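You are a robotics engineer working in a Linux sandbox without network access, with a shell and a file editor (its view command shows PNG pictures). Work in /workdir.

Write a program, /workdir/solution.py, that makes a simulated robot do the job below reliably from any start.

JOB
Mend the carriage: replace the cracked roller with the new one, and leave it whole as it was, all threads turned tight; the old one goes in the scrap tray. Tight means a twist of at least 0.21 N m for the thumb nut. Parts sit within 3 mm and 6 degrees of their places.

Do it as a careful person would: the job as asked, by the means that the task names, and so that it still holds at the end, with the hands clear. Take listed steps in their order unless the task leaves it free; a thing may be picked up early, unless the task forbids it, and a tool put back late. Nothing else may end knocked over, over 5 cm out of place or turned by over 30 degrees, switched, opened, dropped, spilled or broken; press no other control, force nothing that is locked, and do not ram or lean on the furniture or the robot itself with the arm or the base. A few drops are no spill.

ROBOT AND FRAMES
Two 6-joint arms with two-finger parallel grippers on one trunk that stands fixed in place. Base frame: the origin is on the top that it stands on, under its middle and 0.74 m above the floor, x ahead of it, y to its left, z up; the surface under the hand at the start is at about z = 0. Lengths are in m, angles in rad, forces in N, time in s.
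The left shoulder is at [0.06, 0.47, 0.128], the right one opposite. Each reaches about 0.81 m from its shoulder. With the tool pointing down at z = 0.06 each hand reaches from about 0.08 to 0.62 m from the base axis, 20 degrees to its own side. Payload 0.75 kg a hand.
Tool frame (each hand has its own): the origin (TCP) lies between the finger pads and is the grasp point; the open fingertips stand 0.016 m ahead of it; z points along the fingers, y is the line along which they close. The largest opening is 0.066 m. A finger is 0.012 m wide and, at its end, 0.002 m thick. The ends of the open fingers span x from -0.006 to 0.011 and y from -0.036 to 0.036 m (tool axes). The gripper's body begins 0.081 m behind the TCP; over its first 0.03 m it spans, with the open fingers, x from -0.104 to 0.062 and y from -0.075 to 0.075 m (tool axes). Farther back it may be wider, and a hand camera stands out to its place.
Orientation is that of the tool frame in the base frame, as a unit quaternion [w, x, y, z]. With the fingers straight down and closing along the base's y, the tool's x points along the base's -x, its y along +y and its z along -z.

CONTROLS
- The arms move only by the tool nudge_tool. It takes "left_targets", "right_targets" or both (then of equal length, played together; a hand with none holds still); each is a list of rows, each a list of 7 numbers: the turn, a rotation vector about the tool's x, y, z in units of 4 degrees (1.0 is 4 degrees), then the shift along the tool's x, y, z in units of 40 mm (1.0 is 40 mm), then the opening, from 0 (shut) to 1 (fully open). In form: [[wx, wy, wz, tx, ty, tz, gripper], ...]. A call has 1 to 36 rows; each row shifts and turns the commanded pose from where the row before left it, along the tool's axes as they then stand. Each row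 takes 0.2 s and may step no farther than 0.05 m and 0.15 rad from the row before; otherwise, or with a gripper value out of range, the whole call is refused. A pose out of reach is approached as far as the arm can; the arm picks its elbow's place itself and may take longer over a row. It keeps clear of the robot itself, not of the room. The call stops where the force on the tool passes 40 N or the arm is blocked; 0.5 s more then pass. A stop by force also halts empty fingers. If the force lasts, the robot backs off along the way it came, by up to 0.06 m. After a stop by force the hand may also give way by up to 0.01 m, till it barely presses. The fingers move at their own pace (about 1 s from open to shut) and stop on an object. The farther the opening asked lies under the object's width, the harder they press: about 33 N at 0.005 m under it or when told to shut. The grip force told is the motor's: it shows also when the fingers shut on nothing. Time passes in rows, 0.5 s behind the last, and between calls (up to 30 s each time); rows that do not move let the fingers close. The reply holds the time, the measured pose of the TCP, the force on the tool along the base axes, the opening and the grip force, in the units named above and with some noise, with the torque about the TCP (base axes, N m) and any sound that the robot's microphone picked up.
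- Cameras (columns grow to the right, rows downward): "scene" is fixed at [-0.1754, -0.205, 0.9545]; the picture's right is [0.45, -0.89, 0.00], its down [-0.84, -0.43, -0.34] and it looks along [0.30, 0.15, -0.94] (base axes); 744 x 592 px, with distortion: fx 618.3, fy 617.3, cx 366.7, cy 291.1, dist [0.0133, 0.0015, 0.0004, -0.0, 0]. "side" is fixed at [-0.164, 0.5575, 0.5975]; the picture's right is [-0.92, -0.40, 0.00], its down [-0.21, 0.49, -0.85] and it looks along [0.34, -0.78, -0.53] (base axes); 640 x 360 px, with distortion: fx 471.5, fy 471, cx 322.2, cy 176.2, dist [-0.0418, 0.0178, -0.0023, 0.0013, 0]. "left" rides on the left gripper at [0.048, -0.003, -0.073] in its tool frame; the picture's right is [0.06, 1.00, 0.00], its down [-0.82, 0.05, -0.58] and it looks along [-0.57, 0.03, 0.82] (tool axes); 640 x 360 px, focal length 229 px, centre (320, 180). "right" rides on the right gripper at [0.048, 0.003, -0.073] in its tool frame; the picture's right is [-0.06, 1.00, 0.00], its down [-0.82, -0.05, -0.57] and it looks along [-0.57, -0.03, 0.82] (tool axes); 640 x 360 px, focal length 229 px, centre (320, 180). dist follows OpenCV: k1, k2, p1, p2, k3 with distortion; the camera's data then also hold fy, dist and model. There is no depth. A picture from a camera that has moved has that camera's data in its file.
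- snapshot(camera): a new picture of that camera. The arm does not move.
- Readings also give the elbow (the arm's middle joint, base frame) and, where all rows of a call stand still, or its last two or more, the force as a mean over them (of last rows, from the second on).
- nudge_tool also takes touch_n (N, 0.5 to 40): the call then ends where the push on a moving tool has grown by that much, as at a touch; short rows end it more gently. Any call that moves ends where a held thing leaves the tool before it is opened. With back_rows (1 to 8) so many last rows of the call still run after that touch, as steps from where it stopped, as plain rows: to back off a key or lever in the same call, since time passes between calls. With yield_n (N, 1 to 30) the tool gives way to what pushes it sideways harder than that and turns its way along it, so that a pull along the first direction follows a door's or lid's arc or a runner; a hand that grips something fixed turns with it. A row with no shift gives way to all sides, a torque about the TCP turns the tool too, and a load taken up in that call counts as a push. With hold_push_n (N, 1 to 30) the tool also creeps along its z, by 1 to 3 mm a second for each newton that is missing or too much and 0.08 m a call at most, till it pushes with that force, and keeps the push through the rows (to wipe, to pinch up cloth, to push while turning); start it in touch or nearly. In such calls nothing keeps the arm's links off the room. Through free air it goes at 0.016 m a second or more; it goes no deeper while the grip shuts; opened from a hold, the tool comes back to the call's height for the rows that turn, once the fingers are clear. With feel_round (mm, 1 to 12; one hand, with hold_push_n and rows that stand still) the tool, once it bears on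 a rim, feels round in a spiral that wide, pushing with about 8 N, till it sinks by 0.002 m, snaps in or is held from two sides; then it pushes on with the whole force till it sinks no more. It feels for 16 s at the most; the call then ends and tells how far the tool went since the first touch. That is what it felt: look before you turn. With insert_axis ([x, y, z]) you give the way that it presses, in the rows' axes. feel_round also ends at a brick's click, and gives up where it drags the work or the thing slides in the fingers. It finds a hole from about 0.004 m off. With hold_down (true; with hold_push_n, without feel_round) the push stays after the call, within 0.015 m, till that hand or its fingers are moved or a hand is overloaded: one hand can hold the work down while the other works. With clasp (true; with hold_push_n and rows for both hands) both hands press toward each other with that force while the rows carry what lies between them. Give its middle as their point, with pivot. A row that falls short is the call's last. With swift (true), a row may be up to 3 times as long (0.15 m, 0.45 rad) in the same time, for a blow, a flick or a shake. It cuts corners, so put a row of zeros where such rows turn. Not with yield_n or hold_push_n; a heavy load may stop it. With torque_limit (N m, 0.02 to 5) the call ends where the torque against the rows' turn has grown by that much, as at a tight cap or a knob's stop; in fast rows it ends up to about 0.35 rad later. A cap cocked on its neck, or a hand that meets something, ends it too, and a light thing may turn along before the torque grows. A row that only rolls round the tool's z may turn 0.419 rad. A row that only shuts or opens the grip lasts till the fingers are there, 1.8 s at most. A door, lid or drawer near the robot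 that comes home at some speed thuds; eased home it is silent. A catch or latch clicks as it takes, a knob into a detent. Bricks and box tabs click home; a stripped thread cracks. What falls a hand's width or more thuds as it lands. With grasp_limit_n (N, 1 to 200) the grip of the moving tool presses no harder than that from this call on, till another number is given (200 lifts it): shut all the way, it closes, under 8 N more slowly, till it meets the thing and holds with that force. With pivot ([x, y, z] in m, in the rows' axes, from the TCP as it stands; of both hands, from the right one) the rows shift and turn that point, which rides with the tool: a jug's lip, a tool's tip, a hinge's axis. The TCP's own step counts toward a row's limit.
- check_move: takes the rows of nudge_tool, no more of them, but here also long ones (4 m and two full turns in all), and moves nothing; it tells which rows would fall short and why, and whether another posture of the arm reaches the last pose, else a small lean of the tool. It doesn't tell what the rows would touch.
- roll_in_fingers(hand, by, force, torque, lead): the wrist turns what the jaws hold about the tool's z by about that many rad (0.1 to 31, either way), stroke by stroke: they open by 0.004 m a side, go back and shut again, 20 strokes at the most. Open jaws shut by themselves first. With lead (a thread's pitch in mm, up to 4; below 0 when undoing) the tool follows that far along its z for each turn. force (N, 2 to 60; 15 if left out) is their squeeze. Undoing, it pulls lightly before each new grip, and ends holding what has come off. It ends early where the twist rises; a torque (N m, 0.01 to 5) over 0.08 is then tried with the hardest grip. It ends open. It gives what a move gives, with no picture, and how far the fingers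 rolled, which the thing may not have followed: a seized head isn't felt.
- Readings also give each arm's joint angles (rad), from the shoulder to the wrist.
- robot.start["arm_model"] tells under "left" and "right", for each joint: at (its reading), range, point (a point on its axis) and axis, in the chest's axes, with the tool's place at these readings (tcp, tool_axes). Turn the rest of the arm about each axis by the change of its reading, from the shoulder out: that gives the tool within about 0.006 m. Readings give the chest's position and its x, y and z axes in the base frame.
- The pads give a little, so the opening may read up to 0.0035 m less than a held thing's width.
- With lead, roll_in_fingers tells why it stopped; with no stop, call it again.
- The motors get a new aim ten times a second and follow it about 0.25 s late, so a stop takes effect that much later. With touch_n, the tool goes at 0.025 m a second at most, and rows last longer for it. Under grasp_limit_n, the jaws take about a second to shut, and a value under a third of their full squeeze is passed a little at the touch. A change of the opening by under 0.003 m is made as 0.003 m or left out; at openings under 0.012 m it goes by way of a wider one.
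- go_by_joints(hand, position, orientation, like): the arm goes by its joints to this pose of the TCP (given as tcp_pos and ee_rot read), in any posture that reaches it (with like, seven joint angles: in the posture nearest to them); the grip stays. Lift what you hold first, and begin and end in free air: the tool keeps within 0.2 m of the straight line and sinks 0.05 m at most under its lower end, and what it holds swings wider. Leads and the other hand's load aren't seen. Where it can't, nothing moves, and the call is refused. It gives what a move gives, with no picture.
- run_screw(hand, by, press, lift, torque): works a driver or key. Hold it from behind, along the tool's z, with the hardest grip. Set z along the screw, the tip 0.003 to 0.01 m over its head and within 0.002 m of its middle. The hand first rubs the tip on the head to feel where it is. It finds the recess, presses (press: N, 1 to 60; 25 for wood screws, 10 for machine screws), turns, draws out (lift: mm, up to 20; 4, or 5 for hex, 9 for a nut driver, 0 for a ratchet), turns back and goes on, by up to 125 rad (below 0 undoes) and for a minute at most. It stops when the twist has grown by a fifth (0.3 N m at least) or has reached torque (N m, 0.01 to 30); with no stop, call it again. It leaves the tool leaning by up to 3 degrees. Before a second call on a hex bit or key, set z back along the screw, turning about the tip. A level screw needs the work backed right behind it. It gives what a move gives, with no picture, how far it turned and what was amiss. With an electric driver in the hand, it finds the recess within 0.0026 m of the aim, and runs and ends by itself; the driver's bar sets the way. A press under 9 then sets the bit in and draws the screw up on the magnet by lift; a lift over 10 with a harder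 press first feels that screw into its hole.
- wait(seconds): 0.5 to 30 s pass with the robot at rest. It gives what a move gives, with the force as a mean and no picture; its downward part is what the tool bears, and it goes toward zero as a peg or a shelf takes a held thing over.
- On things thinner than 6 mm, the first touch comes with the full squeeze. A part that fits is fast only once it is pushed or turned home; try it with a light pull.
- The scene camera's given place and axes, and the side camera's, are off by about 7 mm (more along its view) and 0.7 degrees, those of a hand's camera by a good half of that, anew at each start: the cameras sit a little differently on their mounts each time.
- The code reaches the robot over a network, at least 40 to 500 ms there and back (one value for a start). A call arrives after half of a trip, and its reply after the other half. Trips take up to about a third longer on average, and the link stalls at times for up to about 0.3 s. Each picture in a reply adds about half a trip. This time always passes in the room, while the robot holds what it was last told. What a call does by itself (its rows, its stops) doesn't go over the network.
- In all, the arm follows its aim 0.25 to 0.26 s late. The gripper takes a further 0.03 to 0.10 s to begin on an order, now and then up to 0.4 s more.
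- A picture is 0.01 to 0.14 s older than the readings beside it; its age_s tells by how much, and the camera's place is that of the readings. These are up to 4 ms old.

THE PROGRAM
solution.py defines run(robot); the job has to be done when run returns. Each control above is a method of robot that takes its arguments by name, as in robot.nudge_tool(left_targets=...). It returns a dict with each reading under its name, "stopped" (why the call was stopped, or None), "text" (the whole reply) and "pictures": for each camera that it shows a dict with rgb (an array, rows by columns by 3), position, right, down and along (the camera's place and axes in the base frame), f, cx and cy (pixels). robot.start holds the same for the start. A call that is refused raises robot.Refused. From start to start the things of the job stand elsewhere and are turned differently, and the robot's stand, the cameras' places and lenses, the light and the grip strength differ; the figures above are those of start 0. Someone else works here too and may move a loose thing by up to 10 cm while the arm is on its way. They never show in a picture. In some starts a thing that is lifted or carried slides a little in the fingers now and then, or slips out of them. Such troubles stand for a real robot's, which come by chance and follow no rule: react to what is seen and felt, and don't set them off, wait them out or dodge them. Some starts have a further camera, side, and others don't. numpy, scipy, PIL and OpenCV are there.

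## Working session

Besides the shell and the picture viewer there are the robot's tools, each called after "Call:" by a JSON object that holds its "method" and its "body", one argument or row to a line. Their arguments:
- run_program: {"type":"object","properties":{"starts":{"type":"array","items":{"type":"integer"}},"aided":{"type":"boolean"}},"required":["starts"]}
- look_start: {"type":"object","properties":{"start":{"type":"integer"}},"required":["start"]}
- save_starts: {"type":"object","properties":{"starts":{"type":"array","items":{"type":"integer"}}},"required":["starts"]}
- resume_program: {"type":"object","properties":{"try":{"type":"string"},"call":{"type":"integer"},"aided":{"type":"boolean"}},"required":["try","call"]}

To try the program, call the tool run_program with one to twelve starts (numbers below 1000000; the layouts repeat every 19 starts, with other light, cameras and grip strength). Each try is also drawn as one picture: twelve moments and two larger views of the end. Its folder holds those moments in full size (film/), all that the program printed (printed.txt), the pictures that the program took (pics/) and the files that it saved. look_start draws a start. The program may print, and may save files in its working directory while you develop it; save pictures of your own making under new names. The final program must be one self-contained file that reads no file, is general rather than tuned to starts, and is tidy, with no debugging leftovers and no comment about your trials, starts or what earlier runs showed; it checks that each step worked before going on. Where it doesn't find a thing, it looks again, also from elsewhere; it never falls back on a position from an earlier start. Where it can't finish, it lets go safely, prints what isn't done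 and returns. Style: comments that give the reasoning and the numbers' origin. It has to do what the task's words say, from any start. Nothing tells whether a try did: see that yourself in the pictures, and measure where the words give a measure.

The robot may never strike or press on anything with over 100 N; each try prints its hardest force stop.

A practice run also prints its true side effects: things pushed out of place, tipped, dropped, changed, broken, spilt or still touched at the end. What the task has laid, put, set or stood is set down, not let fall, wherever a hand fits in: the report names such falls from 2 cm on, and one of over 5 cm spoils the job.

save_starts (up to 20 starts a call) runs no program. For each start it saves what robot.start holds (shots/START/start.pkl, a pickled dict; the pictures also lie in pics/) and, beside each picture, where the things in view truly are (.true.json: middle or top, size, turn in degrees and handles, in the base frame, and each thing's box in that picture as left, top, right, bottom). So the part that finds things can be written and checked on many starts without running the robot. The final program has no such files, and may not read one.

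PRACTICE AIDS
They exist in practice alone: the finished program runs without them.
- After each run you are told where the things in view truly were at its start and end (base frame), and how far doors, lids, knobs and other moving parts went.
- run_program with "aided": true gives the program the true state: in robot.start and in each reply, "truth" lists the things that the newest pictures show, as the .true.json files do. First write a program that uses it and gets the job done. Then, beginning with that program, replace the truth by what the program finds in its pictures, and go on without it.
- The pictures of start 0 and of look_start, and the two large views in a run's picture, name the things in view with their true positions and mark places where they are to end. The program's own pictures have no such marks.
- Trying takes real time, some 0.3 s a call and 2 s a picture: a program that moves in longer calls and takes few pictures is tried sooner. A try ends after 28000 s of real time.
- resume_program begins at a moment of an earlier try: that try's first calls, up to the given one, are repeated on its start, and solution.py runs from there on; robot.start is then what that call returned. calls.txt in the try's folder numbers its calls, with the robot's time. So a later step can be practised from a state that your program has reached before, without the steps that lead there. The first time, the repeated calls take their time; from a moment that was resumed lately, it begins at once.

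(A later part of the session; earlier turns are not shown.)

```bash
cd /workdir; cat src/70_job.py src/80_run.py; cat dev/devtools.py dev/cases.py dev/fake.py dev/build.sh dev/L.sh dev/v.py; cat /tmp/drop.py
```

```text
# ---------------------------------------------------------------- the job

PITCH = 1 * MM       # of the studs' thread, measured
NUT_FREE = 63 * MM   # a nut that is off its thread rests on the stud's tip at this height
# The wrist's torque reading includes up to 0.05 N m of friction and scatters by 0.03, so 0.38 is
# safely above the 0.21 asked for. The fingers slip on the knurl at about 0.45.
TIGHT, TIGHT_ENOUGH = 0.38, 0.31


class Job(Hands):
    def __init__(self, robot):
        super().__init__(robot)
        self.robot, self.step = robot, "finding the carriage"

    # ---- the start

    def survey(self):
        bench = self.bench
        for arm in self.arms.values():
            arm.calibrate_mount(Picture(self.robot.start["pictures"][arm.side]))
            # Straight back first: the hands may start right next to the leaflet.
            back = arm.tool
            back[0, 3] = min(back[0, 3], 0.24)
            arm.move(back, self.rest_pose(arm))
        for _ in range(3):
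            jig = bench.find_jig()
            if jig is not None:
                break
        else:
            raise Trouble("the carriage was not found")
        bench.find_leaflet()
        for thing in (bench.tray, bench.new_roller):
            thing.pose = bench.spot(bench.scene, thing)
            thing.lost = thing.pose is None
        for arm in self.arms.values():
            arm.state[6:10] = *jig[:2, 3], 0, yaw_of(jig)

    def calibrate(self, arm):
        """Two views of the jig, a quarter turn apart, tell the joints' offsets from the jig's place."""
        along, found = self.carriage_yaw(arm), 0
        for x, y, z, yaw in ((0, 0.05, 0.17, along), (-0.02, 0.05, 0.14, 0), (0, 0.08, 0.14, along),
                             (-0.03, 0, 0.19, 0), (0, 0.03, 0.2, along)):
            self.travel(arm, pointing_down(x, arm.sign * y, z, yaw))
            picture = arm.snapshot()
            if not found:
                arm.calibrate_mount(picture)
            found += self.bench.place_camera(arm, picture)
            if found == 2:
                self.bench.place_robot(inverse(upright(*arm.state[6:10])))
                return
        raise Trouble(f"the {arm.side} hand's camera does not find the jig")

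    def find_cracked_roller(self, arm):
        """With the deck off all four rollers show; the worn one has lost its orange."""
        bench = self.bench
        rollers = [roller for roller in bench.rollers if roller.seated]
        for y, z in ((0.04, 0.12), (0, 0.11), (0.06, 0.16)):
            self.travel(arm, pointing_down(0, arm.sign * y, z, self.carriage_yaw(arm)))
            picture, orange = bench.look(arm), []
            for roller in rollers:
                tyre = moved(roller.pose, circle(12.5 * MM, ROLLER.height))
                pixels = picture.pixels(apply(inverse(picture.camera), tyre[:, :3]))
                shown = bench.in_view(picture, picture.camera, tyre, roller) & picture.covers(pixels)
                orange.append(sample(picture.shows("orange"), pixels)[shown].mean() if shown.sum() > 5 else 1)
            self.orange = orange
            if min(orange) < 0.3 and sorted(orange)[1] > min(orange) + 0.3:
                return rollers[np.argmin(orange)]
        raise Trouble("the cracked roller was not told from the others")

    # ---- carrying

    def carry(self, arm, part, deliver, arrived):
        """Has `arm` deliver a part, and begins anew whenever it gets away.

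        A part that only the other arm reaches, or that is held askew, is parked and taken again.
        """
        for _ in range(12):
            try:
                if part.lost:
                    self.search(part)
                    part.seated = part.seat is not None and self.is_home(part)
                if not part.holder:
                    if arrived(part):
                        return
                    hands = (arm, self.arms[-arm.sign])
                    self.take(arm if part.seated else
                              max(hands, key=lambda hand: min(self.best_grip(hand, part, part.pose)[1], MM)), part)
                if part.holder is arm and sits_square(part):
                    deliver(arm, part)
                else:
                    self.park(part.holder, arm)
            except Mishap as mishap:
                print(f"{mishap}; trying again")
                self.back_off(part)
        raise Trouble(f"the {part.name} got away too often")

    def back_off(self, part):
        arm = self.busy
        if arm:
            if not arm.load:
                arm.set_grip(opening_for(part))
            try:
                arm.move(backed(arm.tool, HOVER), step=8 * MM)
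            except Mishap as mishap:
                print(mishap)

    def is_home(self, part):
        """Whether it sits on its stud or pin and is down; a nut need only rest on the stud's tip."""
        off = (part.pose - self.bench.seat_of(part))[:3, 3]
        high = 2.5 * MM + (NUT_FREE - NUT_SEAT) * (part.shape is NUT)
        return (np.hypot(*off[:2]) < 2.5 * MM and -3 * MM < off[2] < high and tilt_of(part.pose) < 5 * DEG
                and (part.shape.round or abs(wrapped(yaw_of(part.pose), np.pi)) < 3 * DEG))

    def put_aside(self, arm, part):
        def is_parked(part):
            return (tilt_of(part.pose) < 10 * DEG and part.pose[2, 3] < 2 * MM
                    and self.bench.room([part.pose], part.shape.footprint, [self.bench.jig])[0] > 10 * MM
                    and self.best_grip(arm, part, part.pose)[1] > 5 * MM)

        self.carry(arm, part, lambda *_: self.park(arm, arm), is_parked)

    def put_in_tray(self, arm, part):
        tray = self.bench.tray

        def deliver(*_):
            for _ in range(3):
                if tray.lost:
                    self.search(tray, [arm])
                place = raised(tray.pose, TRAY.floor)
                tools = [tool_for(part, place, yaw) for yaw in YAWS]
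                tool, _ = self.choose(arm, tools, 2 * MM * abs(wrapped(YAWS - self.carriage_yaw(arm))), opening_for(part))
                if tool is not None and self.set_down(arm, place, yaw_of(tool), "tray"):
                    return
                tray.lost = True
            raise Trouble("the scrap tray is out of reach")

        def is_in_tray(part):
            return not tray.lost and TRAY.beside(apply(inverse(tray.pose), part.middle())) < -20 * MM

        self.carry(arm, part, deliver, is_in_tray)

    def put_back(self, arm, part):
        def deliver(*_):
            self.thread_on(arm, NUT_FREE if part.shape is NUT else part.seat[2, 3])
            if part.shape is NUT:
                # A quarter turn under the light push that it has now makes the thread bite.
                stud = upright(*part.where()[:2, 3])
                pushed = raised(arm.tool, -1 * MM)
                arm.move(*[stud @ upright(yaw=-0.09 * k) @ inverse(stud) @ pushed for k in range(1, 17)])
            self.let_go(arm)
            part.seated = self.bench.locate(self.bench.look(arm), part, part.seat[:2, 3], 0.03) and self.is_home(part)

        self.carry(arm, part, deliver, lambda part: part.seated)

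    # ---- the nuts

    def stroke_ends(self, arm):
        """How far the hand can turn either way from where it is, as angles of its last joint."""
        points, ends = hand_points(arm.opening), []
        for way in (-1, 1):
            turn = 0.0
            while (abs(turn) < 2.4 and abs(arm.angles[ROLL] + arm.sign * turn) < arm.limits[ROLL, 1] - 0.3
                   and self.bench.room([arm.tool @ upright(yaw=-turn)], points, self.bench.tall())[0] > 5 * MM):
                turn += way * 0.1
            ends.append(arm.sign * arm.angles[ROLL] + turn)
        return ends

    def turn_nut(self, arm, nut, height, **options):
        """Turns a nut stroke by stroke till it should be at that height, or the twist stops it.

        The fingers stay where they grip a tight nut; the 6 mm of thread are less than its head.
        """
        turn = (height - nut.pose[2, 3]) / PITCH * 2 * np.pi
        seat = self.bench.seat_of(nut)
        self.reach_to(arm, grip_on(nut, seat, self.carriage_yaw(arm)))
        arm.set_grip(opening_for(nut))
        first, last = self.stroke_ends(arm)[::1 if turn > 0 else -1]
        for _ in range(int(np.ceil(turn / (last - first)))):
            arm.roll(first - arm.sign * arm.angles[ROLL])
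            # The thread draws the soft arm along, so it is put right now and then.
            arm.settle(grip_on(nut, seat, yaw_of(arm.tool)), within=2 * MM, height_within=2 * MM)
            self.shut_on(arm, nut)
            stopped = arm.roll(last - first, **options)["stopped"]
            arm.set_grip(opening_for(nut))
            if stopped:
                break
            nut.pose[2, 3] = np.clip(nut.pose[2, 3] + (last - first) / (2 * np.pi) * PITCH, NUT_SEAT, NUT_FREE)
        return stopped

    def unscrew(self, arm, nut):
        """Turns a good turn more than the thread is long, and sees that the nut has risen."""
        turned = False
        for _ in range(4):
            try:
                self.hover_over(arm, nut)
                if turned and nut.pose[2, 3] > NUT_FREE - 1 * MM:
                    return
                self.turn_nut(arm, nut, NUT_FREE + 1.3 * PITCH)
                turned = True
            except Mishap as mishap:
                print(f"{mishap}; trying again")
                self.back_off(nut)
                if nut.lost:
                    self.search(nut)
                    nut.seated = self.is_home(nut)
                    if not nut.seated:
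                        return
        raise Trouble(f"the {nut.name} does not come off")

    def tighten(self, arm, nut):
        """Small steps from a fresh grip, till the twist reads enough; gives the highest reading."""
        self.reach_to(arm, grip_on(nut, self.bench.seat_of(nut), self.carriage_yaw(arm)))
        self.shut_on(arm, nut)
        twists = []
        while len(twists) < 20 and max(twists, default=0) < TIGHT:
            stopped = arm.roll(-0.05)["stopped"]
            twists.append(arm.torque[2])
            if stopped:
                break
        arm.set_grip(opening_for(nut))
        self.twists = twists
        return max(twists)

    def screw_on(self, arm, nut):
        bears = False
        for _ in range(8):
            try:
                self.put_back(arm, nut)
                self.hover_over(arm, nut)
                if bears and nut.pose[2, 3] < NUT_SEAT + 1.5 * MM and self.tighten(arm, nut) > TIGHT_ENOUGH:
                    arm.move(backed(arm.tool, HOVER), step=8 * MM)
                    return
                # The running nut takes under 0.1 N m.
                bears = self.turn_nut(arm, nut, min(nut.pose[2, 3], NUT_SEAT) - 2 * PITCH, torque_limit=0.18)
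            except Mishap as mishap:
                print(f"{mishap}; trying again")
                self.back_off(nut)
        raise Trouble(f"the {nut.name} did not get tight")

    # ---- the order of the work

    def mend(self):
        bench, left, right = self.bench, self.arms[1], self.arms[-1]
        self.survey()
        self.calibrate(left)
        self.calibrate(right)
        for arm in (right, left):
            self.step = f"taking off the {arm.side} thumb nut and buffer"
            self.unscrew(arm, bench.nuts[arm.sign])
            self.put_aside(arm, bench.nuts[arm.sign])
            self.put_aside(arm, bench.buffers[arm.sign])
        self.step = "taking off the deck"
        self.put_aside(left, bench.deck)

        self.step = "putting the cracked roller in the scrap tray"
        if bench.tray.lost:
            self.search(bench.tray)
        arm = left if bench.tray.pose[1, 3] > 0 else right
        old, new = self.find_cracked_roller(arm), bench.new_roller
        old.name, old.shape, new.seat, new.post = "cracked roller", OLD_ROLLER, old.seat, old.post
        self.put_in_tray(arm, old)
        self.step = "putting the new roller on"
        if new.lost:
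            self.search(new)
        able = [arm for arm in (left, right) if arm.angles_for(raised(grip_on(new, new.seat, self.carriage_yaw(arm)), 0.15)) is not None]
        self.put_back(max(able or [arm], key=lambda arm: arm.sign * new.pose[1, 3]), new)

        self.step = "putting the deck back"
        self.put_back(left, bench.deck)
        self.step = "putting the buffers back"
        for arm in (left, right):
            self.put_back(arm, bench.buffers[arm.sign])
        for arm in (right, left):
            self.step = f"screwing on the {arm.side} thumb nut"
            self.screw_on(arm, bench.nuts[arm.sign])
        self.step = "taking the hand away"
        self.rest()

    def give_up(self):
        """Sets a load down, on a free place or else right below, and takes the hand away."""
        arm = self.busy

        def park():
            if arm.load:
                self.park(arm, arm)

        def lower():
            if arm.load:
                arm.move(raised(arm.tool, -arm.load.shape.lowest(arm.load.where())), step=3 * MM, touch_n=15)

        def let_go():
            arm.load = None
            arm.set_grip(WIDE_OPEN)
            arm.move(backed(arm.tool, HOVER), step=8 * MM)

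        for action in (park, lower, let_go, self.rest) if arm else ():
            try:
                action()
            except (Trouble, self.robot.Refused) as trouble:
                print(trouble)


def run(robot):
    job = Job(robot)
    try:
        job.mend()
    except (Trouble, robot.Refused, np.linalg.LinAlgError) as trouble:
        print(f"Not done: {job.step}, and all that follows; {trouble}.")
        job.give_up()
    else:
        print("The carriage is mended, and the cracked roller lies in the scrap tray.")


# ---- development helpers (not part of the final program)
import pickle, time, os, traceback, sys, re
np.set_printoptions(suppress=True, precision=2, linewidth=200)
REPLAY = None
LOG = True
SPY = None
class Spy:
    def __init__(self, robot, replay=None, upto=0):
        global SPY; SPY = self
        self._r = robot; self.Refused = getattr(robot, 'Refused', Exception); self.n = 0
        self.old = []
        if replay:
            with open(replay, 'rb') as f:
                try:
                    while len(self.old) <= upto: self.old.append(pickle.load(f))
                except EOFError: pass
        self.start = self.old[0][2] if replay else robot.start
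        self.last = self.start; self.truth = self.start.get('truth')
        self.file = open('replies.pkl', 'wb') if robot is not None else None
        self.keep('start', {}, self.start)
    def keep(self, name, kw, r):
        if self.file: pickle.dump((name, kw, r), self.file); self.file.flush()
    @property
    def quiet(self): return self._r is not None and self.n < len(self.old) - 1
    def __getattr__(self, name):
        def call(**kw):
            self.n += 1
            if self.n < len(self.old):
                n0, kw0, r = self.old[self.n]
                assert n0 == name, f'replay differs at {self.n}: {n0} / {name}'
< truncated lines 344-371 >
...print(f"[{SPY.n} {SPY.last['t']:.0f}s]", *a)
def mm(v): return np.round(np.asarray(v) * 1000, 1)
def tilt(T): return np.round(np.degrees(T[:2, 2] * np.sign(T[2, 2])), 1)
def show(T): return f"{mm(T[:3,3])} tilt {tilt(T)} yaw {np.degrees(yaw_of(T)):.1f}" if T is not None else 'None'
def draw(picture, fit):
    if SPY.quiet: return
    if not hasattr(picture, 'canvas'):
        picture.canvas = np.ascontiguousarray(cv2.resize(picture.rgb[..., ::-1], None, fx=2, fy=2, interpolation=cv2.INTER_CUBIC).clip(0, 255).astype(np.uint8))
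    if fit is not None and fit.count:
        for u, c in zip(fit.seen, fit.close):
            cv2.circle(picture.canvas, tuple(np.round(u * 2 + .5).astype(int)), 1, (0, 0, 255) if c else (255, 255, 0), -1)
    cv2.imwrite(f'v{SPY.n:03d}.jpg', picture.canvas, [cv2.IMWRITE_JPEG_QUALITY, 85])
def true_of(name, near):
    """True foot pose (jig frame, mm) of the nearest thing of that kind."""
    if not SPY.truth: return ''
    if not hasattr(SPY, 'origin') or callable(SPY.origin):
        found = [t for t in SPY.start.get('truth', []) if t['name'] == 'cup deck']
        SPY.origin = np.r_[found[0]['centre'][:2], 0] if found else np.zeros(3)
    key = [k for k in ('cracked roller', 'roller', 'nut', 'buffer', 'deck', 'tray') if k in name][0]
    half = {'buffer': 0.007, 'tray': 0.013}.get(key, 0.008)
    c = [(np.array(t['centre']) - SPY.origin - (0, 0, half), t) for t in SPY.truth if key in t['name'] and 'centre' in t]
    if not c: return 'true unseen'
    p, t = min(c, key=lambda v: np.linalg.norm(v[0] - near[:3, 3]))
    return f"true {mm(p)} tilt {t.get('tilt')} yaw {t['yaw'] + 90}"
def wrap(cls, name, after=None, before=None):
    if not hasattr(cls, name): return
    f = getattr(cls, name)
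    def g(self, *a, **k):
        pre = before(self, *a, **k) if before else None
        r = f(self, *a, **k)
        if after: after(self, r, pre, *a, **k)
        return r
    setattr(cls, name, g)
def _placed(self, r, pre, arm, picture):
    d = untwist(inverse(pre) @ arm.tool); f = picture.fit; draw(picture, f)
    say(f"    look {arm.side} {show(arm.tool)} | {'ok' if r else 'no'} {f.count} {f.share:.2f} innov {np.degrees(np.linalg.norm(d[:3])):.2f} {mm(d[3:])} chassis {mm(self.chassis[:2,3])} {np.degrees(yaw_of(self.chassis)):.2f}")
wrap(Bench, 'place_camera', _placed, lambda self, arm, picture: arm.tool)
def _measured(self, f, pre, picture, part, guess, *a, **k):
    picture.fits = getattr(picture, 'fits', []) + [f]
    if not getattr(self, 'inside', 0):
        draw(picture, f); say(f"      on post {part.name} {show(f.pose)} n {f.count} {f.share:.2f} {true_of(part.name, f.pose)}")
wrap(Bench, 'measure', _measured)
def _enter(self, picture, part, *a, **k):
    self.inside = 1; picture.fits = []
    if not SPY.quiet:
        arm = [x for x in JOB.arms.values() if np.allclose(x.camera, picture.camera)][0]
        pickle.dump(dict(n=SPY.n, name=part.name, held=part.holder is not None, guess=part.where(), args=a, camera=picture.camera, tool=arm.tool, opening=arm.opening, truth=SPY.truth, chassis=self.chassis,
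            others=[(p.name, p.where()) for p in self.parts + [self.tray, self.leaflet, self.mast] if p is not part and not p.lost]), CASES); CASES.flush()
    return part.pose
def _located(self, r, pre, picture, part, *a):
    self.inside = 0; fits = picture.fits; f = max(fits, key=lambda f: f.share) if fits else None; draw(picture, f)
    say(f"      locate {part.name} {r} {show(part.pose)} T {np.degrees(tilt_of(part.pose)) if r else 0:.0f} shares", np.array([f.share for f in fits[:16]]), true_of(part.name, part.pose if part.pose is not None else np.eye(4)))
wrap(Bench, 'locate', _located, _enter)
def _load(self, r, pre, picture, part):
    self.inside = 0; fits = picture.fits; draw(picture, max(fits, key=lambda f: f.share)); d = untwist(inverse(pre) @ part.pose); h = part.pose
    slid = np.linalg.norm(d[3:]) > 2 * MM or np.linalg.norm(d[:3]) > 4 * DEG
    say(f"      held {part.name} {show(part.where())} hand {mm(h[:3,3])} {tilt(h)} {'SLID' if slid else ''} shares", np.array([f.share for f in fits]), true_of(part.name, part.where()))
wrap(Bench, 'measure_load', _load, _enter)
wrap(Bench, 'is_bare', lambda self, r, pre, *a: say('    bare', r) if not r else None)
wrap(Bench, 'spot', lambda self, r, pre, picture, thing, *a, **k: say('    spot', thing.name, show(r), f'{self.score:.2f}', '' if getattr(self, 'inside', 0) else true_of(thing.name, r if r is not None else np.eye(4))))
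wrap(Arm, 'settle', lambda self, r, pre, target, point=(0, 0, 0), *a, **k: say('    settle', r, 'in', SPY.n - pre, 'off', mm(apply(self.tool, point) - apply(target, point)), 'tilt', tilt(self.tool)), lambda *a, **k: SPY.n)
wrap(Arm, 'set_grip', lambda self, r, pre, *a, **k: say(f'    grip {self.opening*1000:.1f} {r[self.side + "_grasp_force"]} N {show(self.tool)} F {self.force}') if self.grip == 0 else None)
Arm_roll = Arm.roll
wrap(Arm, 'roll', lambda self, r, pre, *a, **k: say(f'    roll {a[0]:.2f} {show(self.tool)} F {self.force} T {self.torque[2]}', true_of('nut', self.tool)) if self.grip == 0 and abs(a[0]) > 0.1 else None)
wrap(Arm, 'move', lambda self, r, pre, *a, **k: say(f'    move {show(self.tool)} off {mm((self.tool - a[-1])[:3,3])} F {self.force}') if k.get('step', 1) < 0.0035 else None)
wrap(Arm, 'calibrate_mount', lambda self, r, pre, *a: say('  mount', self.side, r, mm((self.mount @ inverse(STATED_MOUNT[self.side]))[:3, 3])))
for _n in 'take set_down thread_on unscrew screw_on put_back put_aside put_in_tray calibrate search turn_nut'.split():
    wrap(Job, _n, None, lambda self, *a, _n=_n, **k: say(_n.upper(), *[x.name if isinstance(x, Thing) else x.side if isinstance(x, Arm) else show(x) if isinstance(x, np.ndarray) else round(x, 4) if isinstance(x, float) else '' for x in a]))
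wrap(Job, 'survey', lambda self, r, pre: say('leaflet', self.bench.leaflet.lost, show(self.bench.leaflet.pose), 'mast', show(self.bench.mast.pose)))
wrap(Job, 'find_cracked_roller', lambda self, r, pre, *a: say('orange', np.array(self.orange)))
wrap(Job, 'stroke_ends', lambda self, r, pre, *a: say('  stroke', np.array(r)))
wrap(Job, 'tighten', lambda self, r, pre, arm, nut: say('  twists', np.array(self.twists), true_of('nut', arm.tool)))
wrap(Job, 'best_grip', lambda self, r, pre, arm, part, place, *a: say('    best grip', arm.side, show(r[0]), mm(r[1])) if tilt_of(place) > 0.17 or r[1] < 0.01 else None)
def _travel(self, arm, target, f=Hands.travel):
    SPY.travelling = 1
    try: f(self, arm, target)
    finally: SPY.travelling = 0
    off = (arm.tool - target)[:3, 3]
    if np.linalg.norm(off) > 7 * MM: say('    arrived', arm.side, 'off', mm(off))
Hands.travel = _travel
def main(spy): JOB.mend()
def run(robot):
    global JOB, CASES
    spy = Spy(robot, *(REPLAY or ())); t0 = time.time(); CASES = open('cases.pkl', 'wb')
    out = sys.stdout
    if LOG: sys.stdout = open('log.txt', 'w', buffering=1)
    try:
        JOB = Job(spy); main(spy); result = 'DONE'
    except Exception as e:
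        traceback.print_exc(file=sys.stdout); result = 'FAILED ' + repr(e) + ' in ' + JOB.step
        if isinstance(e, Trouble): JOB.give_up()
    print(result); sys.stdout = out
    print(f"{result} call {spy.n} sim {spy.last['t']} real {time.time() - t0:.0f} cpu {time.process_time():.0f}")
"""Offline re-runs of the fits on the cases of a run."""
import sys, os, pickle, subprocess
subprocess.run('cat /workdir/src/[1-5]*.py > /tmp/core.py', shell=True)
sys.path.insert(0, '/tmp')
from core import *
np.set_printoptions(suppress=True, precision=1, linewidth=200)
def loads(path):
    out = []
    with open(path, 'rb') as f:
        try:
            while 1: out.append(pickle.load(f))
        except (EOFError, pickle.UnpicklingError): pass
    return out
def cases(run):
    cache = f'/workdir/runs/{run}/cases_full.pkl'
    if os.path.exists(cache): return pickle.load(open(cache, 'rb'))
    R = loads(f'/workdir/runs/{run}/replies.pkl'); C = loads(f'/workdir/runs/{run}/cases.pkl')
    deck = [t for t in R[0][2].get('truth', []) if t['name'] == 'cup deck']
    for c in C:
        c['data'] = list(R[c['n']][2]['pictures'].values())[0]; c['origin'] = np.r_[deck[0]['centre'][:2], 0] if deck else None; c['run'] = run
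    pickle.dump(C, open(cache, 'wb'))
    return C
def shape_of(n):
    return (OLD_ROLLER if 'cracked' in n else ROLLER if 'roller' in n else NUT if 'nut' in n else BUFFER if 'buffer' in n else DECK if 'deck' in n
            else TRAY if 'tray' in n else LEAFLET if 'leaflet' in n else MAST)
class Holder: pass
def setup(c):
    b = Bench(None); b.chassis = c['chassis']
    named = {p.name: p for p in b.parts if p.name != 'roller'}
    part = named.get(c['name']) or (b.tray if 'tray' in c['name'] else Thing(c['name'], shape_of(c['name'])))
    others = [Thing(n, shape_of(n), T) for n, T in c['others']]
    b.parts = [o for o in others if o.shape not in (TRAY, LEAFLET, MAST)] + [part] * (part is not b.tray)
    for o in others:
        for own in (b.tray, b.leaflet, b.mast):
            if own.name == o.name: own.pose, own.lost = o.pose, False
    for o in b.parts:
        if o.name == 'deck': b.deck = o
    p = Picture(c['data']); p.camera = c['camera']; p.hidden = finger_shadow(p, inverse(c['camera']) @ c['tool'], c['opening'])
    if c['held']:
        part.holder = Holder(); part.holder.tool = c['tool']; part.pose = inverse(c['tool']) @ c['guess']
    else: part.pose = c['guess']
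    part.lost = part.pose is None
    return b, part, p
def truth(c, near):
    key = [k for k in ('cracked roller', 'roller', 'nut', 'buffer', 'deck', 'tray') if k in c['name']][0]
    half = {'buffer': 0.007, 'tray': 0.013}.get(key, 0.008)
    t = [(np.array(t['centre']) - c['origin'] - (0, 0, half), t) for t in c['truth'] or [] if key in t['name'] and 'centre' in t]
    return min(t, key=lambda v: np.linalg.norm(v[0] - near[:3, 3])) if t else (np.full(3, np.nan), {})
def canvas(p, k=2, g=0.7):
    return np.ascontiguousarray(cv2.resize(255 * (p.rgb[..., ::-1] / 255) ** g, None, fx=k, fy=k, interpolation=cv2.INTER_CUBIC).clip(0, 255).astype(np.uint8))
def dots(im, px, colour, k=2):
    for u in px: cv2.circle(im, tuple(np.round((u + .5) * k - .5).astype(int)), 1, colour, -1)
def model_px(b, p, part, place):
    e = moved(place, np.vstack(part.shape.edges(apply(inverse(place), p.camera[:3, 3]))))
    e = e[b.in_view(p, p.camera, e, part, 0.5 * MM)]
    return p.pixels(apply(inverse(p.camera), e[:, :3]))
import sys, os, pickle, io, contextlib, time, traceback
sys.path.insert(0,'/workdir')
import solution as S
from solution import *
S.LOG=False
os.makedirs('/tmp/fake',exist_ok=True); os.chdir('/tmp/fake')
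class Fake:
    class Refused(Exception): pass
    def __init__(self, n):
        self.start=pickle.load(open(f'/workdir/shots/{n}/start.pkl','rb')); self.t=0
        self.k={s:Arm(self,s) for s in ('left','right')}
        self.q={s:a.angles.copy() for s,a in self.k.items()}; self.cmd={s:self.k[s].forward(self.q[s]) for s in self.k}
        self.a={s:self.q[s].copy() for s in self.k}; self.open={s:0.066 for s in self.k}; self.width=0
    def reply(self):
        r={'t':self.t,'stopped':None,'text':''}
        for s in self.k:
            T=self.k[s].forward(self.a[s]); x,y,z,w=Rotation.from_matrix(T[:3,:3]).as_quat()
            r.update({s+'_tcp_pos':T[:3,3].copy(),s+'_ee_rot':[w,x,y,z],s+'_joint angles':np.insert(self.a[s],2,0),s+'_opening':self.open[s],s+'_contact_force':[0,0,0],s+'_torque':[0,0,0.4],s+'_grasp_force':0})
        return r
    def nudge_tool(self,**kw):
        for s in self.k:
            rows=kw.get(s+'_targets')
            if rows is None: continue
            assert 1<=len(rows)<=36,len(rows)
            for row in rows:
                w=np.array(row[:3])*4*DEG; v=np.array(row[3:6])*0.04
                assert np.linalg.norm(v)<=0.05 and np.linalg.norm(w)<=(0.419 if not np.any(row[:2]) else 0.15) and 0<=row[6]<=1,row
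                self.cmd[s]=self.cmd[s]@twist(np.r_[w,v]); self.open[s]=max(row[6]*0.066,self.width if row[6]==0 else 0)
                self.q[s]=self.k[s].backward(self.cmd[s],self.q[s]); self.t+=0.2; self.a[s]=np.clip(self.a[s],self.q[s]-FRICTION,self.q[s]+FRICTION)
                L=self.k[s].limits; assert (self.q[s]>L[:,0]).all() and (self.q[s]<L[:,1]).all(),self.q[s]
        self.t+=0.7; r=self.reply()
        if 'torque_limit' in kw and min(n.pose[2,3] for n in S.JOB.bench.nuts.values() if n.pose[1,3]*(1 if 'left_targets' in kw else -1)>0)<0.0571: r['stopped']='twist'
        return r
    def roll_in_fingers(self,**kw): r=self.reply(); r['stopped']='twist'; return r
    def wait(self,**kw): return self.reply()
    def snapshot(self,camera):
        p=dict(self.start['pictures'][camera])
        if camera in self.k:
            C=self.k[camera].forward(self.a[camera])@STATED_MOUNT[camera]; p.update(right=C[:3,0],down=C[:3,1],along=C[:3,2],position=C[:3,3])
        return {'pictures':{camera:p}}
class F: share=0.9; count=100; state=np.zeros(6); spread=np.eye(6)*1e-8
def measure(self,picture,part,guess,*a,**k): f=F(); f.pose=guess; return f
def locate(self,picture,part,*a): part.lost=False; return True
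Bench.place_camera=lambda *a:True; Bench.measure=measure; Bench.locate=locate; Arm.calibrate_mount=lambda *a:True; Bench.measure_load=lambda *a:None; Bench.is_bare=lambda *a:True
Job.find_cracked_roller=lambda self,*a:self.bench.rollers[0]
exec(open('/workdir/dev/fake_extra.py').read())
shut=Job.shut_on
def shut_on(self,arm,part,*a,**k): fake.width=2*part.shape.radius-0.001; return shut(arm,part,*a,**k)
Job.shut_on=shut_on
for n in map(int,sys.argv[1:]):
    fake=Fake(n); out=io.StringIO(); t0=time.time()
    with contextlib.redirect_stdout(out): S.run(fake)
    L=out.getvalue().splitlines(); open(f'/tmp/fake/{n}.txt','w').write(out.getvalue())
    print(n,L[-1][:150],' '.join(l.split('SET_DOWN')[1].split('tilt')[0].strip().replace('   0. ','')+l.split()[-1][:4] for l in L if 'SET_DOWN' in l), [l.split('stroke')[1] for l in L if 'stroke' in l][:2])
    if 'FAILED' in L[-1]: print('\n'.join(l for l in L[-24:-1] if 'File' in l and ' g' != l[-2:]))
#!/bin/bash
# usage: build.sh [tail files...]  -> solution.py
cd /workdir; cat $(ls src/[0-8]*.py) "$@" > solution.py; python3 -m py_compile solution.py
L () 
{ 
    awk -v a=$2 -v b=$3 '{ if (match($0,/^\[[0-9]+ /)) n=substr($0,2,RLENGTH-2)+0; if (n>=a && n<=b) print }' runs/$1/log.txt | sed 's/  */ /g; s/ {.stopped.*//' | cut -c1-${4:-210}
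}
import sys,cv2,numpy as np
ims=[]
for a in sys.argv[1:]:
    if not a.isdigit(): run=a; continue
    im=cv2.resize(cv2.imread(f'/workdir/runs/{run}/v{int(a):03d}.jpg'),(800,450),interpolation=cv2.INTER_AREA); im=(255*(im/255)**0.75).astype(np.uint8)
    cv2.putText(im,f'{run} {a}',(5,20),0,0.6,(0,255,255),2); ims.append(im)
ims+=[ims[0]*0]*(len(ims)%2)
cv2.imwrite('/workdir/view/a.png',np.vstack([np.hstack(ims[i:i+2]) for i in range(0,len(ims),2)]))
DROP_CHANCE = 0.3
```

```bash
cd /workdir; sed -n 28,62p dev/devtools.py; ls runs | tail -30; cat runs/011_start9/log.txt | grep -v "look\|settle\|move\|roll " | cut -c1-190 | sed 's/  */ /g' | tail -120 | head -130
```

```text
        def call(**kw):
            self.n += 1
            if self.n < len(self.old):
                n0, kw0, r = self.old[self.n]
                assert n0 == name, f'replay differs at {self.n}: {n0} / {name}'
            elif self._r is None: raise SystemExit('end of replay')
            else: r = inject(self._r, name, kw) or getattr(self._r, name)(**kw)
            self.keep(name, kw, r)
            if 'truth' in r: self.truth = r['truth']
            if 't' in r: self.last = r
            extra = {k: v for k, v in r.items() if k not in self.start and k not in ('truth', 'pictures', 'text', 'stopped') and 'taken' not in k and 'allow a turn' not in k and 'mean force' not in k}
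            extra.pop('taken', None); extra = {k: v for k, v in extra.items() if 'stop' not in k}
            if r.get('stopped') or extra:
                say('   !', name, {k: v for k, v in kw.items() if 'targets' not in k}, '->', r.get('stopped'), extra)
            return r
        return call
DROP_CHANCE = 0.0
DROPPED = set()
def inject(robot, name, kw):
    """Development only: lets the load fall on the way, to practise getting it back."""
    global RNG
    arm = JOB.busy if 'JOB' in globals() else None
    if name != 'nudge_tool' or not arm or not arm.load or not getattr(SPY, 'travelling', 0) or not DROP_CHANCE: return None
    if 'RNG' not in globals(): RNG = np.random.default_rng([int(x) for x in re.findall(r'\d+', os.getcwd())])
    key, rows = (arm.load.name, JOB.step), kw[arm.side + '_targets']
    if key in DROPPED or len(rows) < 9 or RNG.random() > DROP_CHANCE: return None
    DROPPED.add(key); k = int(RNG.integers(1, len(rows) - 4))
    wide = min(1, (2 * arm.load.shape.radius + 0.008) / WIDE_OPEN)
    robot.nudge_tool(**{arm.side + '_targets': rows[:k] + [r[:6] + [wide] for r in rows[k:k + 2]]})
    r = dict(robot.nudge_tool(**{arm.side + '_targets': [[0] * 7] * 2})); r['stopped'] = f'INJECTED DROP of {arm.load.name} row {k}/{len(rows)}'
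    return r
def say(*a):
    if not SPY.quiet: print(f"[{SPY.n} {SPY.last['t']:.0f}s]", *a)
def mm(v): return np.round(np.asarray(v) * 1000, 1)
def tilt(T): return np.round(np.degrees(T[:2, 2] * np.sign(T[2, 2])), 1)
007_start0
007_start14
007_start3
007_start7
008_start0
008_start5
009_start0
009_start15
009_start16
009_start4
009_start5
009_start7
010_start0
010_start15
010_start16
010_start4
010_start5
010_start7
011_start1
011_start10
011_start11
011_start13
011_start14
011_start17
011_start18
011_start2
011_start3
011_start6
011_start8
011_start9
[541 1090s] held right thumb nut [ -3.8 -68.8 65.6] tilt [0.7 0.8] yaw 31.1 hand [ 0.2 -0.4 22.9] [ 0.3 -1.6] shares [0.73 0.62 0.69 0.73 0.71] true [ -3. -69. 70.] tilt 179 yaw 166
[550 1101s] held right thumb nut [ -0.4 -69.6 68.5] tilt [ 0.2 -0.3] yaw 30.7 hand [ 0.2 -0.4 22.8] [ 0.1 -1.5] shares [0.69 0.66 0.36 0.69 0.7 ] true [ 0. -69. 73.] tilt 179 yaw 1
[552 1104s] held right thumb nut [ -3.1 -68.8 66.9] tilt [ 0.4 -0.1] yaw 31.0 hand [ 0.3 -0.4 22.9] [ 0.5 -1.5] shares [0.73 0.74 0.71 0.62 0.69] true [ -3. -69. 72.] tilt 180 yaw 1
[554 1106s] held right thumb nut [ 1.5 -70.5 65.3] tilt [-0. 0.1] yaw 30.8 hand [ 0.2 -0.4 23. ] [ 0.3 -1.4] shares [0.69 0.68 0.68 0.69 0.69] true [ 2. -71. 70.] tilt 179 yaw 1
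[561 1114s] held right thumb nut [ 1.3 -67.7 67.8] tilt [0.3 0.1] yaw 30.3 hand [ 0.2 -0.3 22.8] [ 0.5 -1.2] shares [0.74 0.68 0.69 0.54 0.69] true [ 1. -68. 73.] tilt 179 yaw 165
[567 1121s] held right thumb nut [ -1.6 -66.3 64.8] tilt [ 0.1 -0. ] yaw 30.6 hand [ 0.3 -0.3 22.7] [ 0.4 -1.3] shares [0.66 0.54 0.66 0.66 0.66] true [ -1. -66. 69.] tilt 179 yaw 1
[569 1123s] held right thumb nut [ -1.6 -68.9 65. ] tilt [0.1 0.3] yaw 31.3 hand [ 0.3 -0.4 22.8] [ 0.5 -1.3] shares [0.69 0.65 0.69 0.5 0.7 ] true [ -1. -69. 69.] tilt 179 yaw 166
[573 1128s] held right thumb nut [ 0.8 -69.6 67.5] tilt [ 0.5 -0.9] yaw 29.7 hand [ 0.2 -0.4 22.9] [ 0.2 -1.4] shares [0.66 0.69 0.66 0.69 0.75] true [ 1. -70. 72.] tilt 179 yaw 1
[577 1133s] held right thumb nut [ -1.3 -68.3 66.8] tilt [ 0.6 -1.3] yaw 29.5 hand [ 0.4 -0.4 22.6] [ 0.5 -1.5] shares [0.65 0.65 0.58 0.65 0.68] true [ -1. -68. 71.] tilt 179 yaw 1
the right thumb nut does not go on; trying again
[579 1137s] THREAD_ON right 0.063
[581 1139s] held right thumb nut [ 0.8 -66.9 75.7] tilt [-0.1 -0.4] yaw 30.5 hand [ 0.3 -0.4 22.8] [ 0.4 -1.4] shares [0.6 0.65 0.54 0.63 0.65] true [ 1. -67. 80.] tilt 179 yaw 1
[585 1143s] held right thumb nut [ 0.7 -69.4 68.1] tilt [-0.3 0.8] yaw 30.9 hand [ 0.2 -0.4 22.8] [ 0.2 -1.5] shares [0.66 0.7 0.68 0.67 0.64] true [ 1. -69. 73.] tilt 179 yaw 1
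[587 1146s] held right thumb nut [ 0.3 -67.8 67.4] tilt [-0.6 0.5] yaw 31.1 hand [ 0.3 -0.4 22.8] [ 0.6 -1.6] shares [0.65 0.46 0.53 0.65 0.69] true [ 0. -68. 72.] tilt 179 yaw 1
[589 1148s] held right thumb nut [ -1.7 -67.9 66.9] tilt [-0.1 -0.2] yaw 31.0 hand [ 0.2 -0.4 22.9] [ 0.3 -1.5] shares [0.69 0.69 0.69 0.62 0.72] true [ -2. -68. 72.] tilt 179 yaw 1
[594 1153s] held right thumb nut [ 1. -69.1 68.6] tilt [ 0.6 -0.8] yaw 30.0 hand [ 0.2 -0.4 22.8] [ 0. -1.8] shares [0.65 0.63 0.66 0.66 0.68] true [ 1. -69. 73.] tilt 180 yaw 1
[596 1156s] held right thumb nut [ -1. -69. 67.7] tilt [ 0.8 -1. ] yaw 29.9 hand [ 0.3 -0.3 22.7] [ 0.1 -2. ] shares [0.68 0.68 0.68 0.7 0.71] true [ -1. -69. 72.] tilt 179 yaw 1
[598 1158s] held right thumb nut [ -2. -68. 65.3] tilt [0.3 0.5] yaw 31.2 hand [ 0.4 -0.4 22.6] [ 0.4 -1.7] shares [0.74 0.76 0.66 0.69 0.72] true [ -2. -67. 70.] tilt 179 yaw 166
[604 1164s] held right thumb nut [ 2.1 -68.8 67.2] tilt [-0.4 -0.5] yaw 30.6 hand [ 0.4 -0.4 22.7] [ 0.4 -1.7] shares [0.66 0.66 0.73 0.69 0.68] true [ 2. -68. 72.] tilt 179 yaw 1
[607 1168s] held right thumb nut [ -0.4 -67.7 64.8] tilt [-0.2 -0.9] yaw 30.8 hand [ 0.3 -0.4 22.7] [ 0.2 -1.6] shares [0.66 0.65 0.67 0.68 0.71] true [ 0. -68. 69.] tilt 179 yaw 1
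[609 1170s] held right thumb nut [ 2.9 -70. 66.5] tilt [-0. 0.2] yaw 30.6 hand [ 0.3 -0.4 22.8] [ 0.4 -1.4] shares [0.71 0.69 0.71 0.71 0.75] true [ 3. -70. 71.] tilt 179 yaw 1
[612 1174s] held right thumb nut [ 0.5 -68.6 66.5] tilt [ 0.7 -0.1] yaw 30.2 hand [ 0.3 -0.4 22.9] [ 0.2 -1.6] shares [0.68 0.66 0.68 0.65 0.69] true [ 1. -68. 71.] tilt 180 yaw 1
[616 1178s] held right thumb nut [ -0.9 -68.1 64.9] tilt [ 0.8 -0.4] yaw 30.0 hand [ 0.3 -0.4 22.8] [ 0.3 -1.7] shares [0.65 0.63 0.63 0.62 0.71] true [ -1. -68. 70.] tilt 179 yaw 1
[618 1181s] held right thumb nut [ 2.3 -71.9 67.6] tilt [0. 0.6] yaw 30.7 hand [ 0.3 -0.4 22.8] [ 0.4 -1.6] shares [0.68 0.66 0.68 0.62 0.7 ] true [ 3. -72. 72.] tilt 179 yaw 165
[621 1184s] held right thumb nut [ 1.2 -67.6 68.1] tilt [0.1 0.4] yaw 30.6 hand [ 0.2 -0.4 22.9] [ 0.4 -1.3] shares [0.66 0.66 0.51 0.68 0.7 ] true [ 2. -68. 73.] tilt 179 yaw 165
[625 1189s] held right thumb nut [ 1. -65.6 67.3] tilt [-0.4 -0.3] yaw 30.8 hand [ 0.3 -0.4 22.8] [ 0.3 -1.4] shares [0.65 0.65 0.6 0.65 0.73] true [ 1. -66. 72.] tilt 179 yaw 1
[627 1191s] held right thumb nut [ -1.2 -67.1 67. ] tilt [ 0.2 -0.2] yaw 30.9 hand [ 0.2 -0.3 22.9] [ 0.3 -1.3] shares [0.69 0.71 0.66 0.69 0.75] true [ -1. -67. 72.] tilt 180 yaw 1
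[634 1199s] held right thumb nut [ 1.4 -69.6 68.3] tilt [0.1 0.1] yaw 30.4 hand [ 0.3 -0.3 22.8] [ 0.5 -1.2] shares [0.73 0.66 0.69 0.65 0.74] true [ 2. -69. 73.] tilt 179 yaw 165
[637 1203s] held right thumb nut [ -2.9 -69. 64.8] tilt [-0.3 0. ] yaw 30.7 hand [ 0.4 -0.2 22.6] [ 0.5 -1.7] shares [0.72 0.62 0.7 0.73 0.72] true [ -3. -69. 69.] tilt 179 yaw 1
the right thumb nut does not go on; trying again
[639 1207s] THREAD_ON right 0.063
[641 1209s] held right thumb nut [ 3.4 -67.2 77.1] tilt [-0.5 -0.2] yaw 30.9 hand [ 0.4 -0.4 22.7] [ 0.4 -1.6] shares [0.66 0.66 0.58 0.68 0.71] true [ 4. -67. 82.] tilt 179 yaw 1
[647 1216s] held right thumb nut [ 1.2 -69. 68.3] tilt [0.1 0.1] yaw 30.1 hand [ 0.3 -0.3 22.8] [ 0.6 -1.4] shares [0.73 0.68 0.71 0.65 0.72] true [ 2. -69. 73.] tilt 180 yaw 165
[649 1218s] held right thumb nut [ 1.3 -66. 68. ] tilt [ 0.1 -0.8] yaw 30.0 hand [ 0.3 -0.3 22.8] [ 0.5 -1.3] shares [0.66 0.68 0.6 0.66 0.71] true [ 2. -66. 73.] tilt 179 yaw 1
[651 1220s] held right thumb nut [ 2.1 -68. 68.2] tilt [-0.3 -0.3] yaw 30.5 hand [ 0.3 -0.4 22.8] [ 0.3 -1.2] shares [0.68 0.65 0.52 0.54 0.68] true [ 2. -68. 73.] tilt 179 yaw 1
[655 1224s] held right thumb nut [ 1.6 -68.5 68.2] tilt [-0.2 -0.2] yaw 30.7 hand [ 0.3 -0.3 22.8] [ 0.4 -1.2] shares [0.68 0.69 0.68 0.58 0.69] true [ 2. -68. 73.] tilt 179 yaw 1
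[659 1230s] held right thumb nut [ -3.5 -67.6 64.9] tilt [ 0. -0.2] yaw 31.4 hand [ 0.4 -0.3 22.6] [ 0.6 -1.3] shares [0.67 0.69 0.65 0.65 0.7 ] true [ -3. -68. 69.] tilt 179 yaw 1
[661 1232s] held right thumb nut [ 4.8 -71.7 67.3] tilt [0. 0.1] yaw 30.2 hand [ 0.3 -0.3 22.7] [ 0.3 -1.2] shares [0.69 0.67 0.71 0.69 0.75] true [ 5. -72. 72.] tilt 179 yaw 165
[665 1236s] held right thumb nut [ 1.7 -68.3 68.4] tilt [0.3 0.2] yaw 30.2 hand [ 0.3 -0.3 22.8] [ 0.3 -1. ] shares [0.69 0.71 0.68 0.46 0.72] true [ 2. -68. 73.] tilt 179 yaw 165
[668 1240s] held right thumb nut [ -2.5 -67.5 66.5] tilt [0.2 0.4] yaw 30.8 hand [ 0.5 -0.2 22.5] [ 0.7 -0.9] shares [0.7 0.7 0.65 0.69 0.75] true [ -2. -67. 71.] tilt 179 yaw 166
[670 1242s] held right thumb nut [ 3.1 -70. 65.2] tilt [ 0.2 -0.2] yaw 30.5 hand [ 0.2 -0.2 22.8] [ 0.2 -0.9] shares [0.71 0.67 0.46 0.65 0.74] true [ 3. -70. 70.] tilt 179 yaw 1
[674 1246s] held right thumb nut [ -0.3 -68.3 68.5] tilt [-0.5 0.3] yaw 30.7 hand [ 0.4 -0.3 22.7] [ 0.6 -0.8] shares [0.61 0.46 0.52 0.57 0.34] true [ 0. -68. 73.] tilt 179 yaw 1
[679 1253s] held right thumb nut [ -2.4 -67.8 66.8] tilt [-0.8 0.7] yaw 31.4 hand [ 0.5 -0.2 22.5] [ 0.7 -0.7] shares [0.61 0.31 0.66 0.61 0.33] true [ -2. -67. 71.] tilt 178 yaw 1
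[681 1255s] held right thumb nut [ -0.3 -66.2 67.4] tilt [-0.3 -0.6] yaw 31.0 hand [ 0.4 -0.3 22.7] [ 0.6 -0.8] shares [0.71 0.67 0.69 0.39 0.7 ] true [ 0. -66. 72.] tilt 179 yaw 1
[683 1257s] held right thumb nut [ 1. -67.6 67.8] tilt [-0.2 -0.3] yaw 30.9 hand [ 0.4 -0.3 22.7] [ 0.6 -0.8] shares [0.43 0.3 0.51 0.19 0.23] true [ 1. -68. 72.] tilt 179 yaw 1
[685 1260s] held right thumb nut [ 1.5 -67.7 67.5] tilt [-0.3 -0.4] yaw 31.2 hand [ 0.4 -0.2 22.6] [ 0.6 -0.7] shares [0.61 0.48 0.53 0.34 0.35] true [ 2. -68. 72.] tilt 179 yaw 1
[687 1262s] held right thumb nut [ 1. -67.7 67.2] tilt [-0.1 -0. ] yaw 30.5 hand [ 0.4 -0.2 22.6] [ 0.6 -0.7] shares [0.54 0.5 0.63 0.49 0.3 ] true [ 1. -67. 72.] tilt 179 yaw 1
[696 1272s] held right thumb nut [ 1.4 -68.7 68. ] tilt [ 0. -0.3] yaw 30.1 hand [ 0.3 -0.3 22.8] [ 0.3 -0.9] shares [0.63 0.63 0.65 0.54 0.7 ] true [ 2. -69. 73.] tilt 179 yaw 1
[701 1278s] held right thumb nut [ -2.8 -67.3 66.1] tilt [-0.2 -0.3] yaw 30.3 hand [ 0.4 -0.2 22.6] [ 0.3 -0.8] shares [0.7 0.7 0.68 0.58 0.63] true [ -3. -67. 71.] tilt 179 yaw 1
the right thumb nut does not go on; trying again
[703 1282s] THREAD_ON right 0.063
[705 1284s] held right thumb nut [ 2.4 -67.3 76.6] tilt [-0.1 0.2] yaw 30.6 hand [ 0.3 -0.3 22.8] [ 0.6 -0.8] shares [0.66 0.65 0.47 0.65 0.64] true [ 3. -67. 81.] tilt 179 yaw 1
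[710 1290s] held right thumb nut [ 0.8 -68.1 68.5] tilt [-0. -0.4] yaw 30.5 hand [ 0.3 -0.3 22.7] [ 0.4 -0.8] shares [0.66 0.46 0.34 0.65 0.66] true [ 1. -68. 73.] tilt 179 yaw 1
[713 1294s] held right thumb nut [ 0.9 -67.1 67.7] tilt [-0.5 -0.6] yaw 30.6 hand [ 0.4 -0.3 22.7] [ 0.4 -0.9] shares [0.68 0.43 0.61 0.68 0.59] true [ 1. -67. 72.] tilt 179 yaw 1
[715 1296s] held right thumb nut [ -2. -67.4 67.1] tilt [0.3 0.3] yaw 30.8 hand [ 0.5 -0.2 22.5] [ 0.7 -0.8] shares [0.67 0.66 0.67 0.64 0.71] true [ -2. -67. 72.] tilt 180 yaw 165
[718 1299s] held right thumb nut [ 0.9 -69.4 67.8] tilt [-0.2 0.2] yaw 31.1 hand [ 0.5 -0.2 22.5] [ 0.7 -0.8] shares [0.55 0.58 0.31 0.61 0.59] true [ 1. -69. 72.] tilt 179 yaw 1
[728 1311s] held right thumb nut [ -4.6 -66.6 64.6] tilt [ 0.3 -0.5] yaw 30.2 hand [ 0.2 -0.1 22.8] [-0. -0.8] shares [0.65 0.63 0.65 0.51 0.74] true [ -4. -67. 69.] tilt 180 yaw 1
[730 1313s] held right thumb nut [ 6.1 -71.5 68. ] tilt [-0. 0.4] yaw 30.2 hand [ 0.2 -0.2 22.8] [ 0.1 -0.7] shares [0.76 0.69 0.74 0.69 0.73] true [ 6. -71. 73.] tilt 179 yaw 1
[735 1319s] held right thumb nut [ 1.2 -69.7 73.3] tilt [-0.2 -0.6] yaw 31.0 hand [ 1.6 -0.2 18.5] [-0.5 -1. ] SLID shares [0.56 0.53 0.54 0.52 0.63] true [ 1. -68. 74.] tilt 179 y
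[742 1328s] held right thumb nut [ 2. -68. 68.4] tilt [-0.7 -0.5] yaw 31.5 hand [ 1.6 -0.2 18.5] [-0.5 -1. ] shares [0.54 0.48 0.26 0.45 0.56] true [ 2. -66. 69.] tilt 178 yaw 1
[744 1330s] held right thumb nut [ 2.6 -66.5 64.1] tilt [-0.3 2. ] yaw 30.6 hand [ 0.3 -0.1 22.8] [ 1.3 -1.2] SLID shares [0.52 0.57 0.71 0.58 0.66] true [ 3. -66. 69.] tilt 177 y
[749 1335s] held right thumb nut [ 0.1 -68.8 67.3] tilt [-0.3 0.1] yaw 30.8 hand [ 0.4 -0.1 22.5] [ 1.5 -1.4] shares [0.7 0.7 0.36 0.7 0.68] true [ 0. -69. 72.] tilt 179 yaw 1
[751 1338s] held right thumb nut [ 1.4 -68.8 64.4] tilt [-0.4 -0.2] yaw 31.0 hand [ 0.7 -0.2 22.1] [ 1.7 -1.6] shares [0.68 0.58 0.68 0.68 0.65] true [ 2. -68. 69.] tilt 180 yaw 1
[755 1346s] spot right thumb nut None 0.00 
[755 1346s] locate right thumb nut False [ 2.2 -69.3 64.4] tilt [-0.4 0.2] yaw -51.5 T 0 shares [0.15 0.15 0.15 0.19] true [-151. -30. 6.] tilt 90 yaw 41.0
[755 1346s] SEARCH right thumb nut
[757 1351s] spot right thumb nut [-153.6 -33.1 0. ] tilt [0. 0.] yaw -0.0 0.98 
[757 1351s] spot right thumb nut [-19.6 172.9 0. ] tilt [0. 0.] yaw -0.0 0.56 
[757 1351s] locate right thumb nut True [-20.4 180.4 0. ] tilt [0. 0.1] yaw -0.0 T 0 shares [0. 0. 0. 0. 0.2 0.11 0.46 0.48 0.37 0.54 0.46 0.46 0.34 0.43 0.4 0.4 ] true [-
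[757 1351s] best grip right None -1000.0
[757 1351s] best grip left [-20.4 180.5 20.5] tilt [0. 0.1] yaw -90.0 7.0
[757 1351s] TAKE left right thumb nut
[757 1351s] best grip left [-20.4 180.5 20.5] tilt [0. 0.1] yaw -90.0 7.0
[758 1357s] arrived right off [-8.1 3.1 -5.2]
[759 1362s] ! nudge_tool {} -> None {'heard': 'thud'}
[759 1362s] arrived left off [-2.8 -8.9 8. ]
[760 1362s] spot right thumb nut None 0.00 
[760 1362s] locate right thumb nut False [-20.4 180.4 0. ] tilt [0. 0.1] yaw -0.0 T 0 shares [] true [-20. 181. 0.] tilt 0 yaw -33.0
the right thumb nut is not where it was; trying again
[762 1366s] SEARCH right thumb nut
[764 1368s] spot right thumb nut None 0.10 
[764 1368s] locate right thumb nut False [-20.4 180.4 0. ] tilt [0. 0.1] yaw -0.0 T 0 shares [] true [-20. 181. 0.] tilt 0 yaw -33.0
[766 1372s] spot right thumb nut None 0.07 true [-151. -30. 6.] tilt 90 yaw 41.0
[767 1378s] arrived left off [-17.2 -7.4 3.8]
[768 1378s] spot right thumb nut [-145.8 -41.8 0. ] tilt [0. 0.] yaw -0.0 0.46 
[768 1378s] locate right thumb nut True [-136.4 -44.5 16.1] tilt [-43.7 35.8] yaw 140.5 T 81 shares [0. 0. 0. 0. 0.14 0.2 0.17 0.31 0.19 0.21 0.44 0.08 0.12 0.65 0.08 0.22
[768 1378s] best grip right [-147. -36.1 28.5] tilt [-20.6 15.5] yaw 140.5 -23.7
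[768 1378s] best grip left [-148.2 -32.5 26. ] tilt [-26.3 31.8] yaw -37.1 -21.6
[768 1378s] TAKE left right thumb nut
[768 1378s] best grip left [-148.2 -32.5 26. ] tilt [-26.3 31.8] yaw -37.1 -21.6
[769 1384s] ! nudge_tool {} -> None {'left hand out of reach, approached as far as the arm can': "row 17 (row 17: the arm would meet the robot's body; short by 0.008 m and 0.052 rad)"}
[769 1384s] arrived left off [46. 5.2 67.4]
[770 1384s] spot right thumb nut None 0.00 
[770 1384s] locate right thumb nut False [-136.4 -44.5 16.1] tilt [-43.7 35.8] yaw 140.5 T 0 shares [] true [-151. -30. 6.] tilt 90 yaw 41.0
the right thumb nut is not where it was; trying again
Traceback (most recent call last):
 File "solution.py", line 1962, in run
 JOB = Job(spy); main(spy); result = 'DONE'
 ~~~~^^^^^
 File "solution.py", line 1955, in main
 def main(spy): JOB.mend()
 ~~~~~~~~^^
 File "solution.py", line 1779, in mend
 self.screw_on(arm, bench.nuts[arm.sign])
 ~~~~~~~~~~~~~^^^^^^^^^^^^^^^^^^^^^^^^^^^
 File "solution.py", line 1904, in g
 r = f(self, *a, **k)
 File "solution.py", line 1732, in screw_on
 self.put_back(arm, nut)
 ~~~~~~~~~~~~~^^^^^^^^^^
 File "solution.py", line 1904, in g
 r = f(self, *a, **k)
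 File "solution.py", line 1657, in put_back
 self.carry(arm, part, deliver, lambda part: part.seated)
 ~~~~~~~~~~^^^^^^^^^^^^^^^^^^^^^^^^^^^^^^^^^^^^^^^^^^^^^^
 File "solution.py", line 1599, in carry
 raise Trouble(f"the {part.name} got away too often")
<run_path>.Trouble: the right thumb nut got away too often
[775 1398s] arrived left off [194.3 -46.2 86.6]
FAILED Trouble('the right thumb nut got away too often') in screwing on the right thumb nut
```

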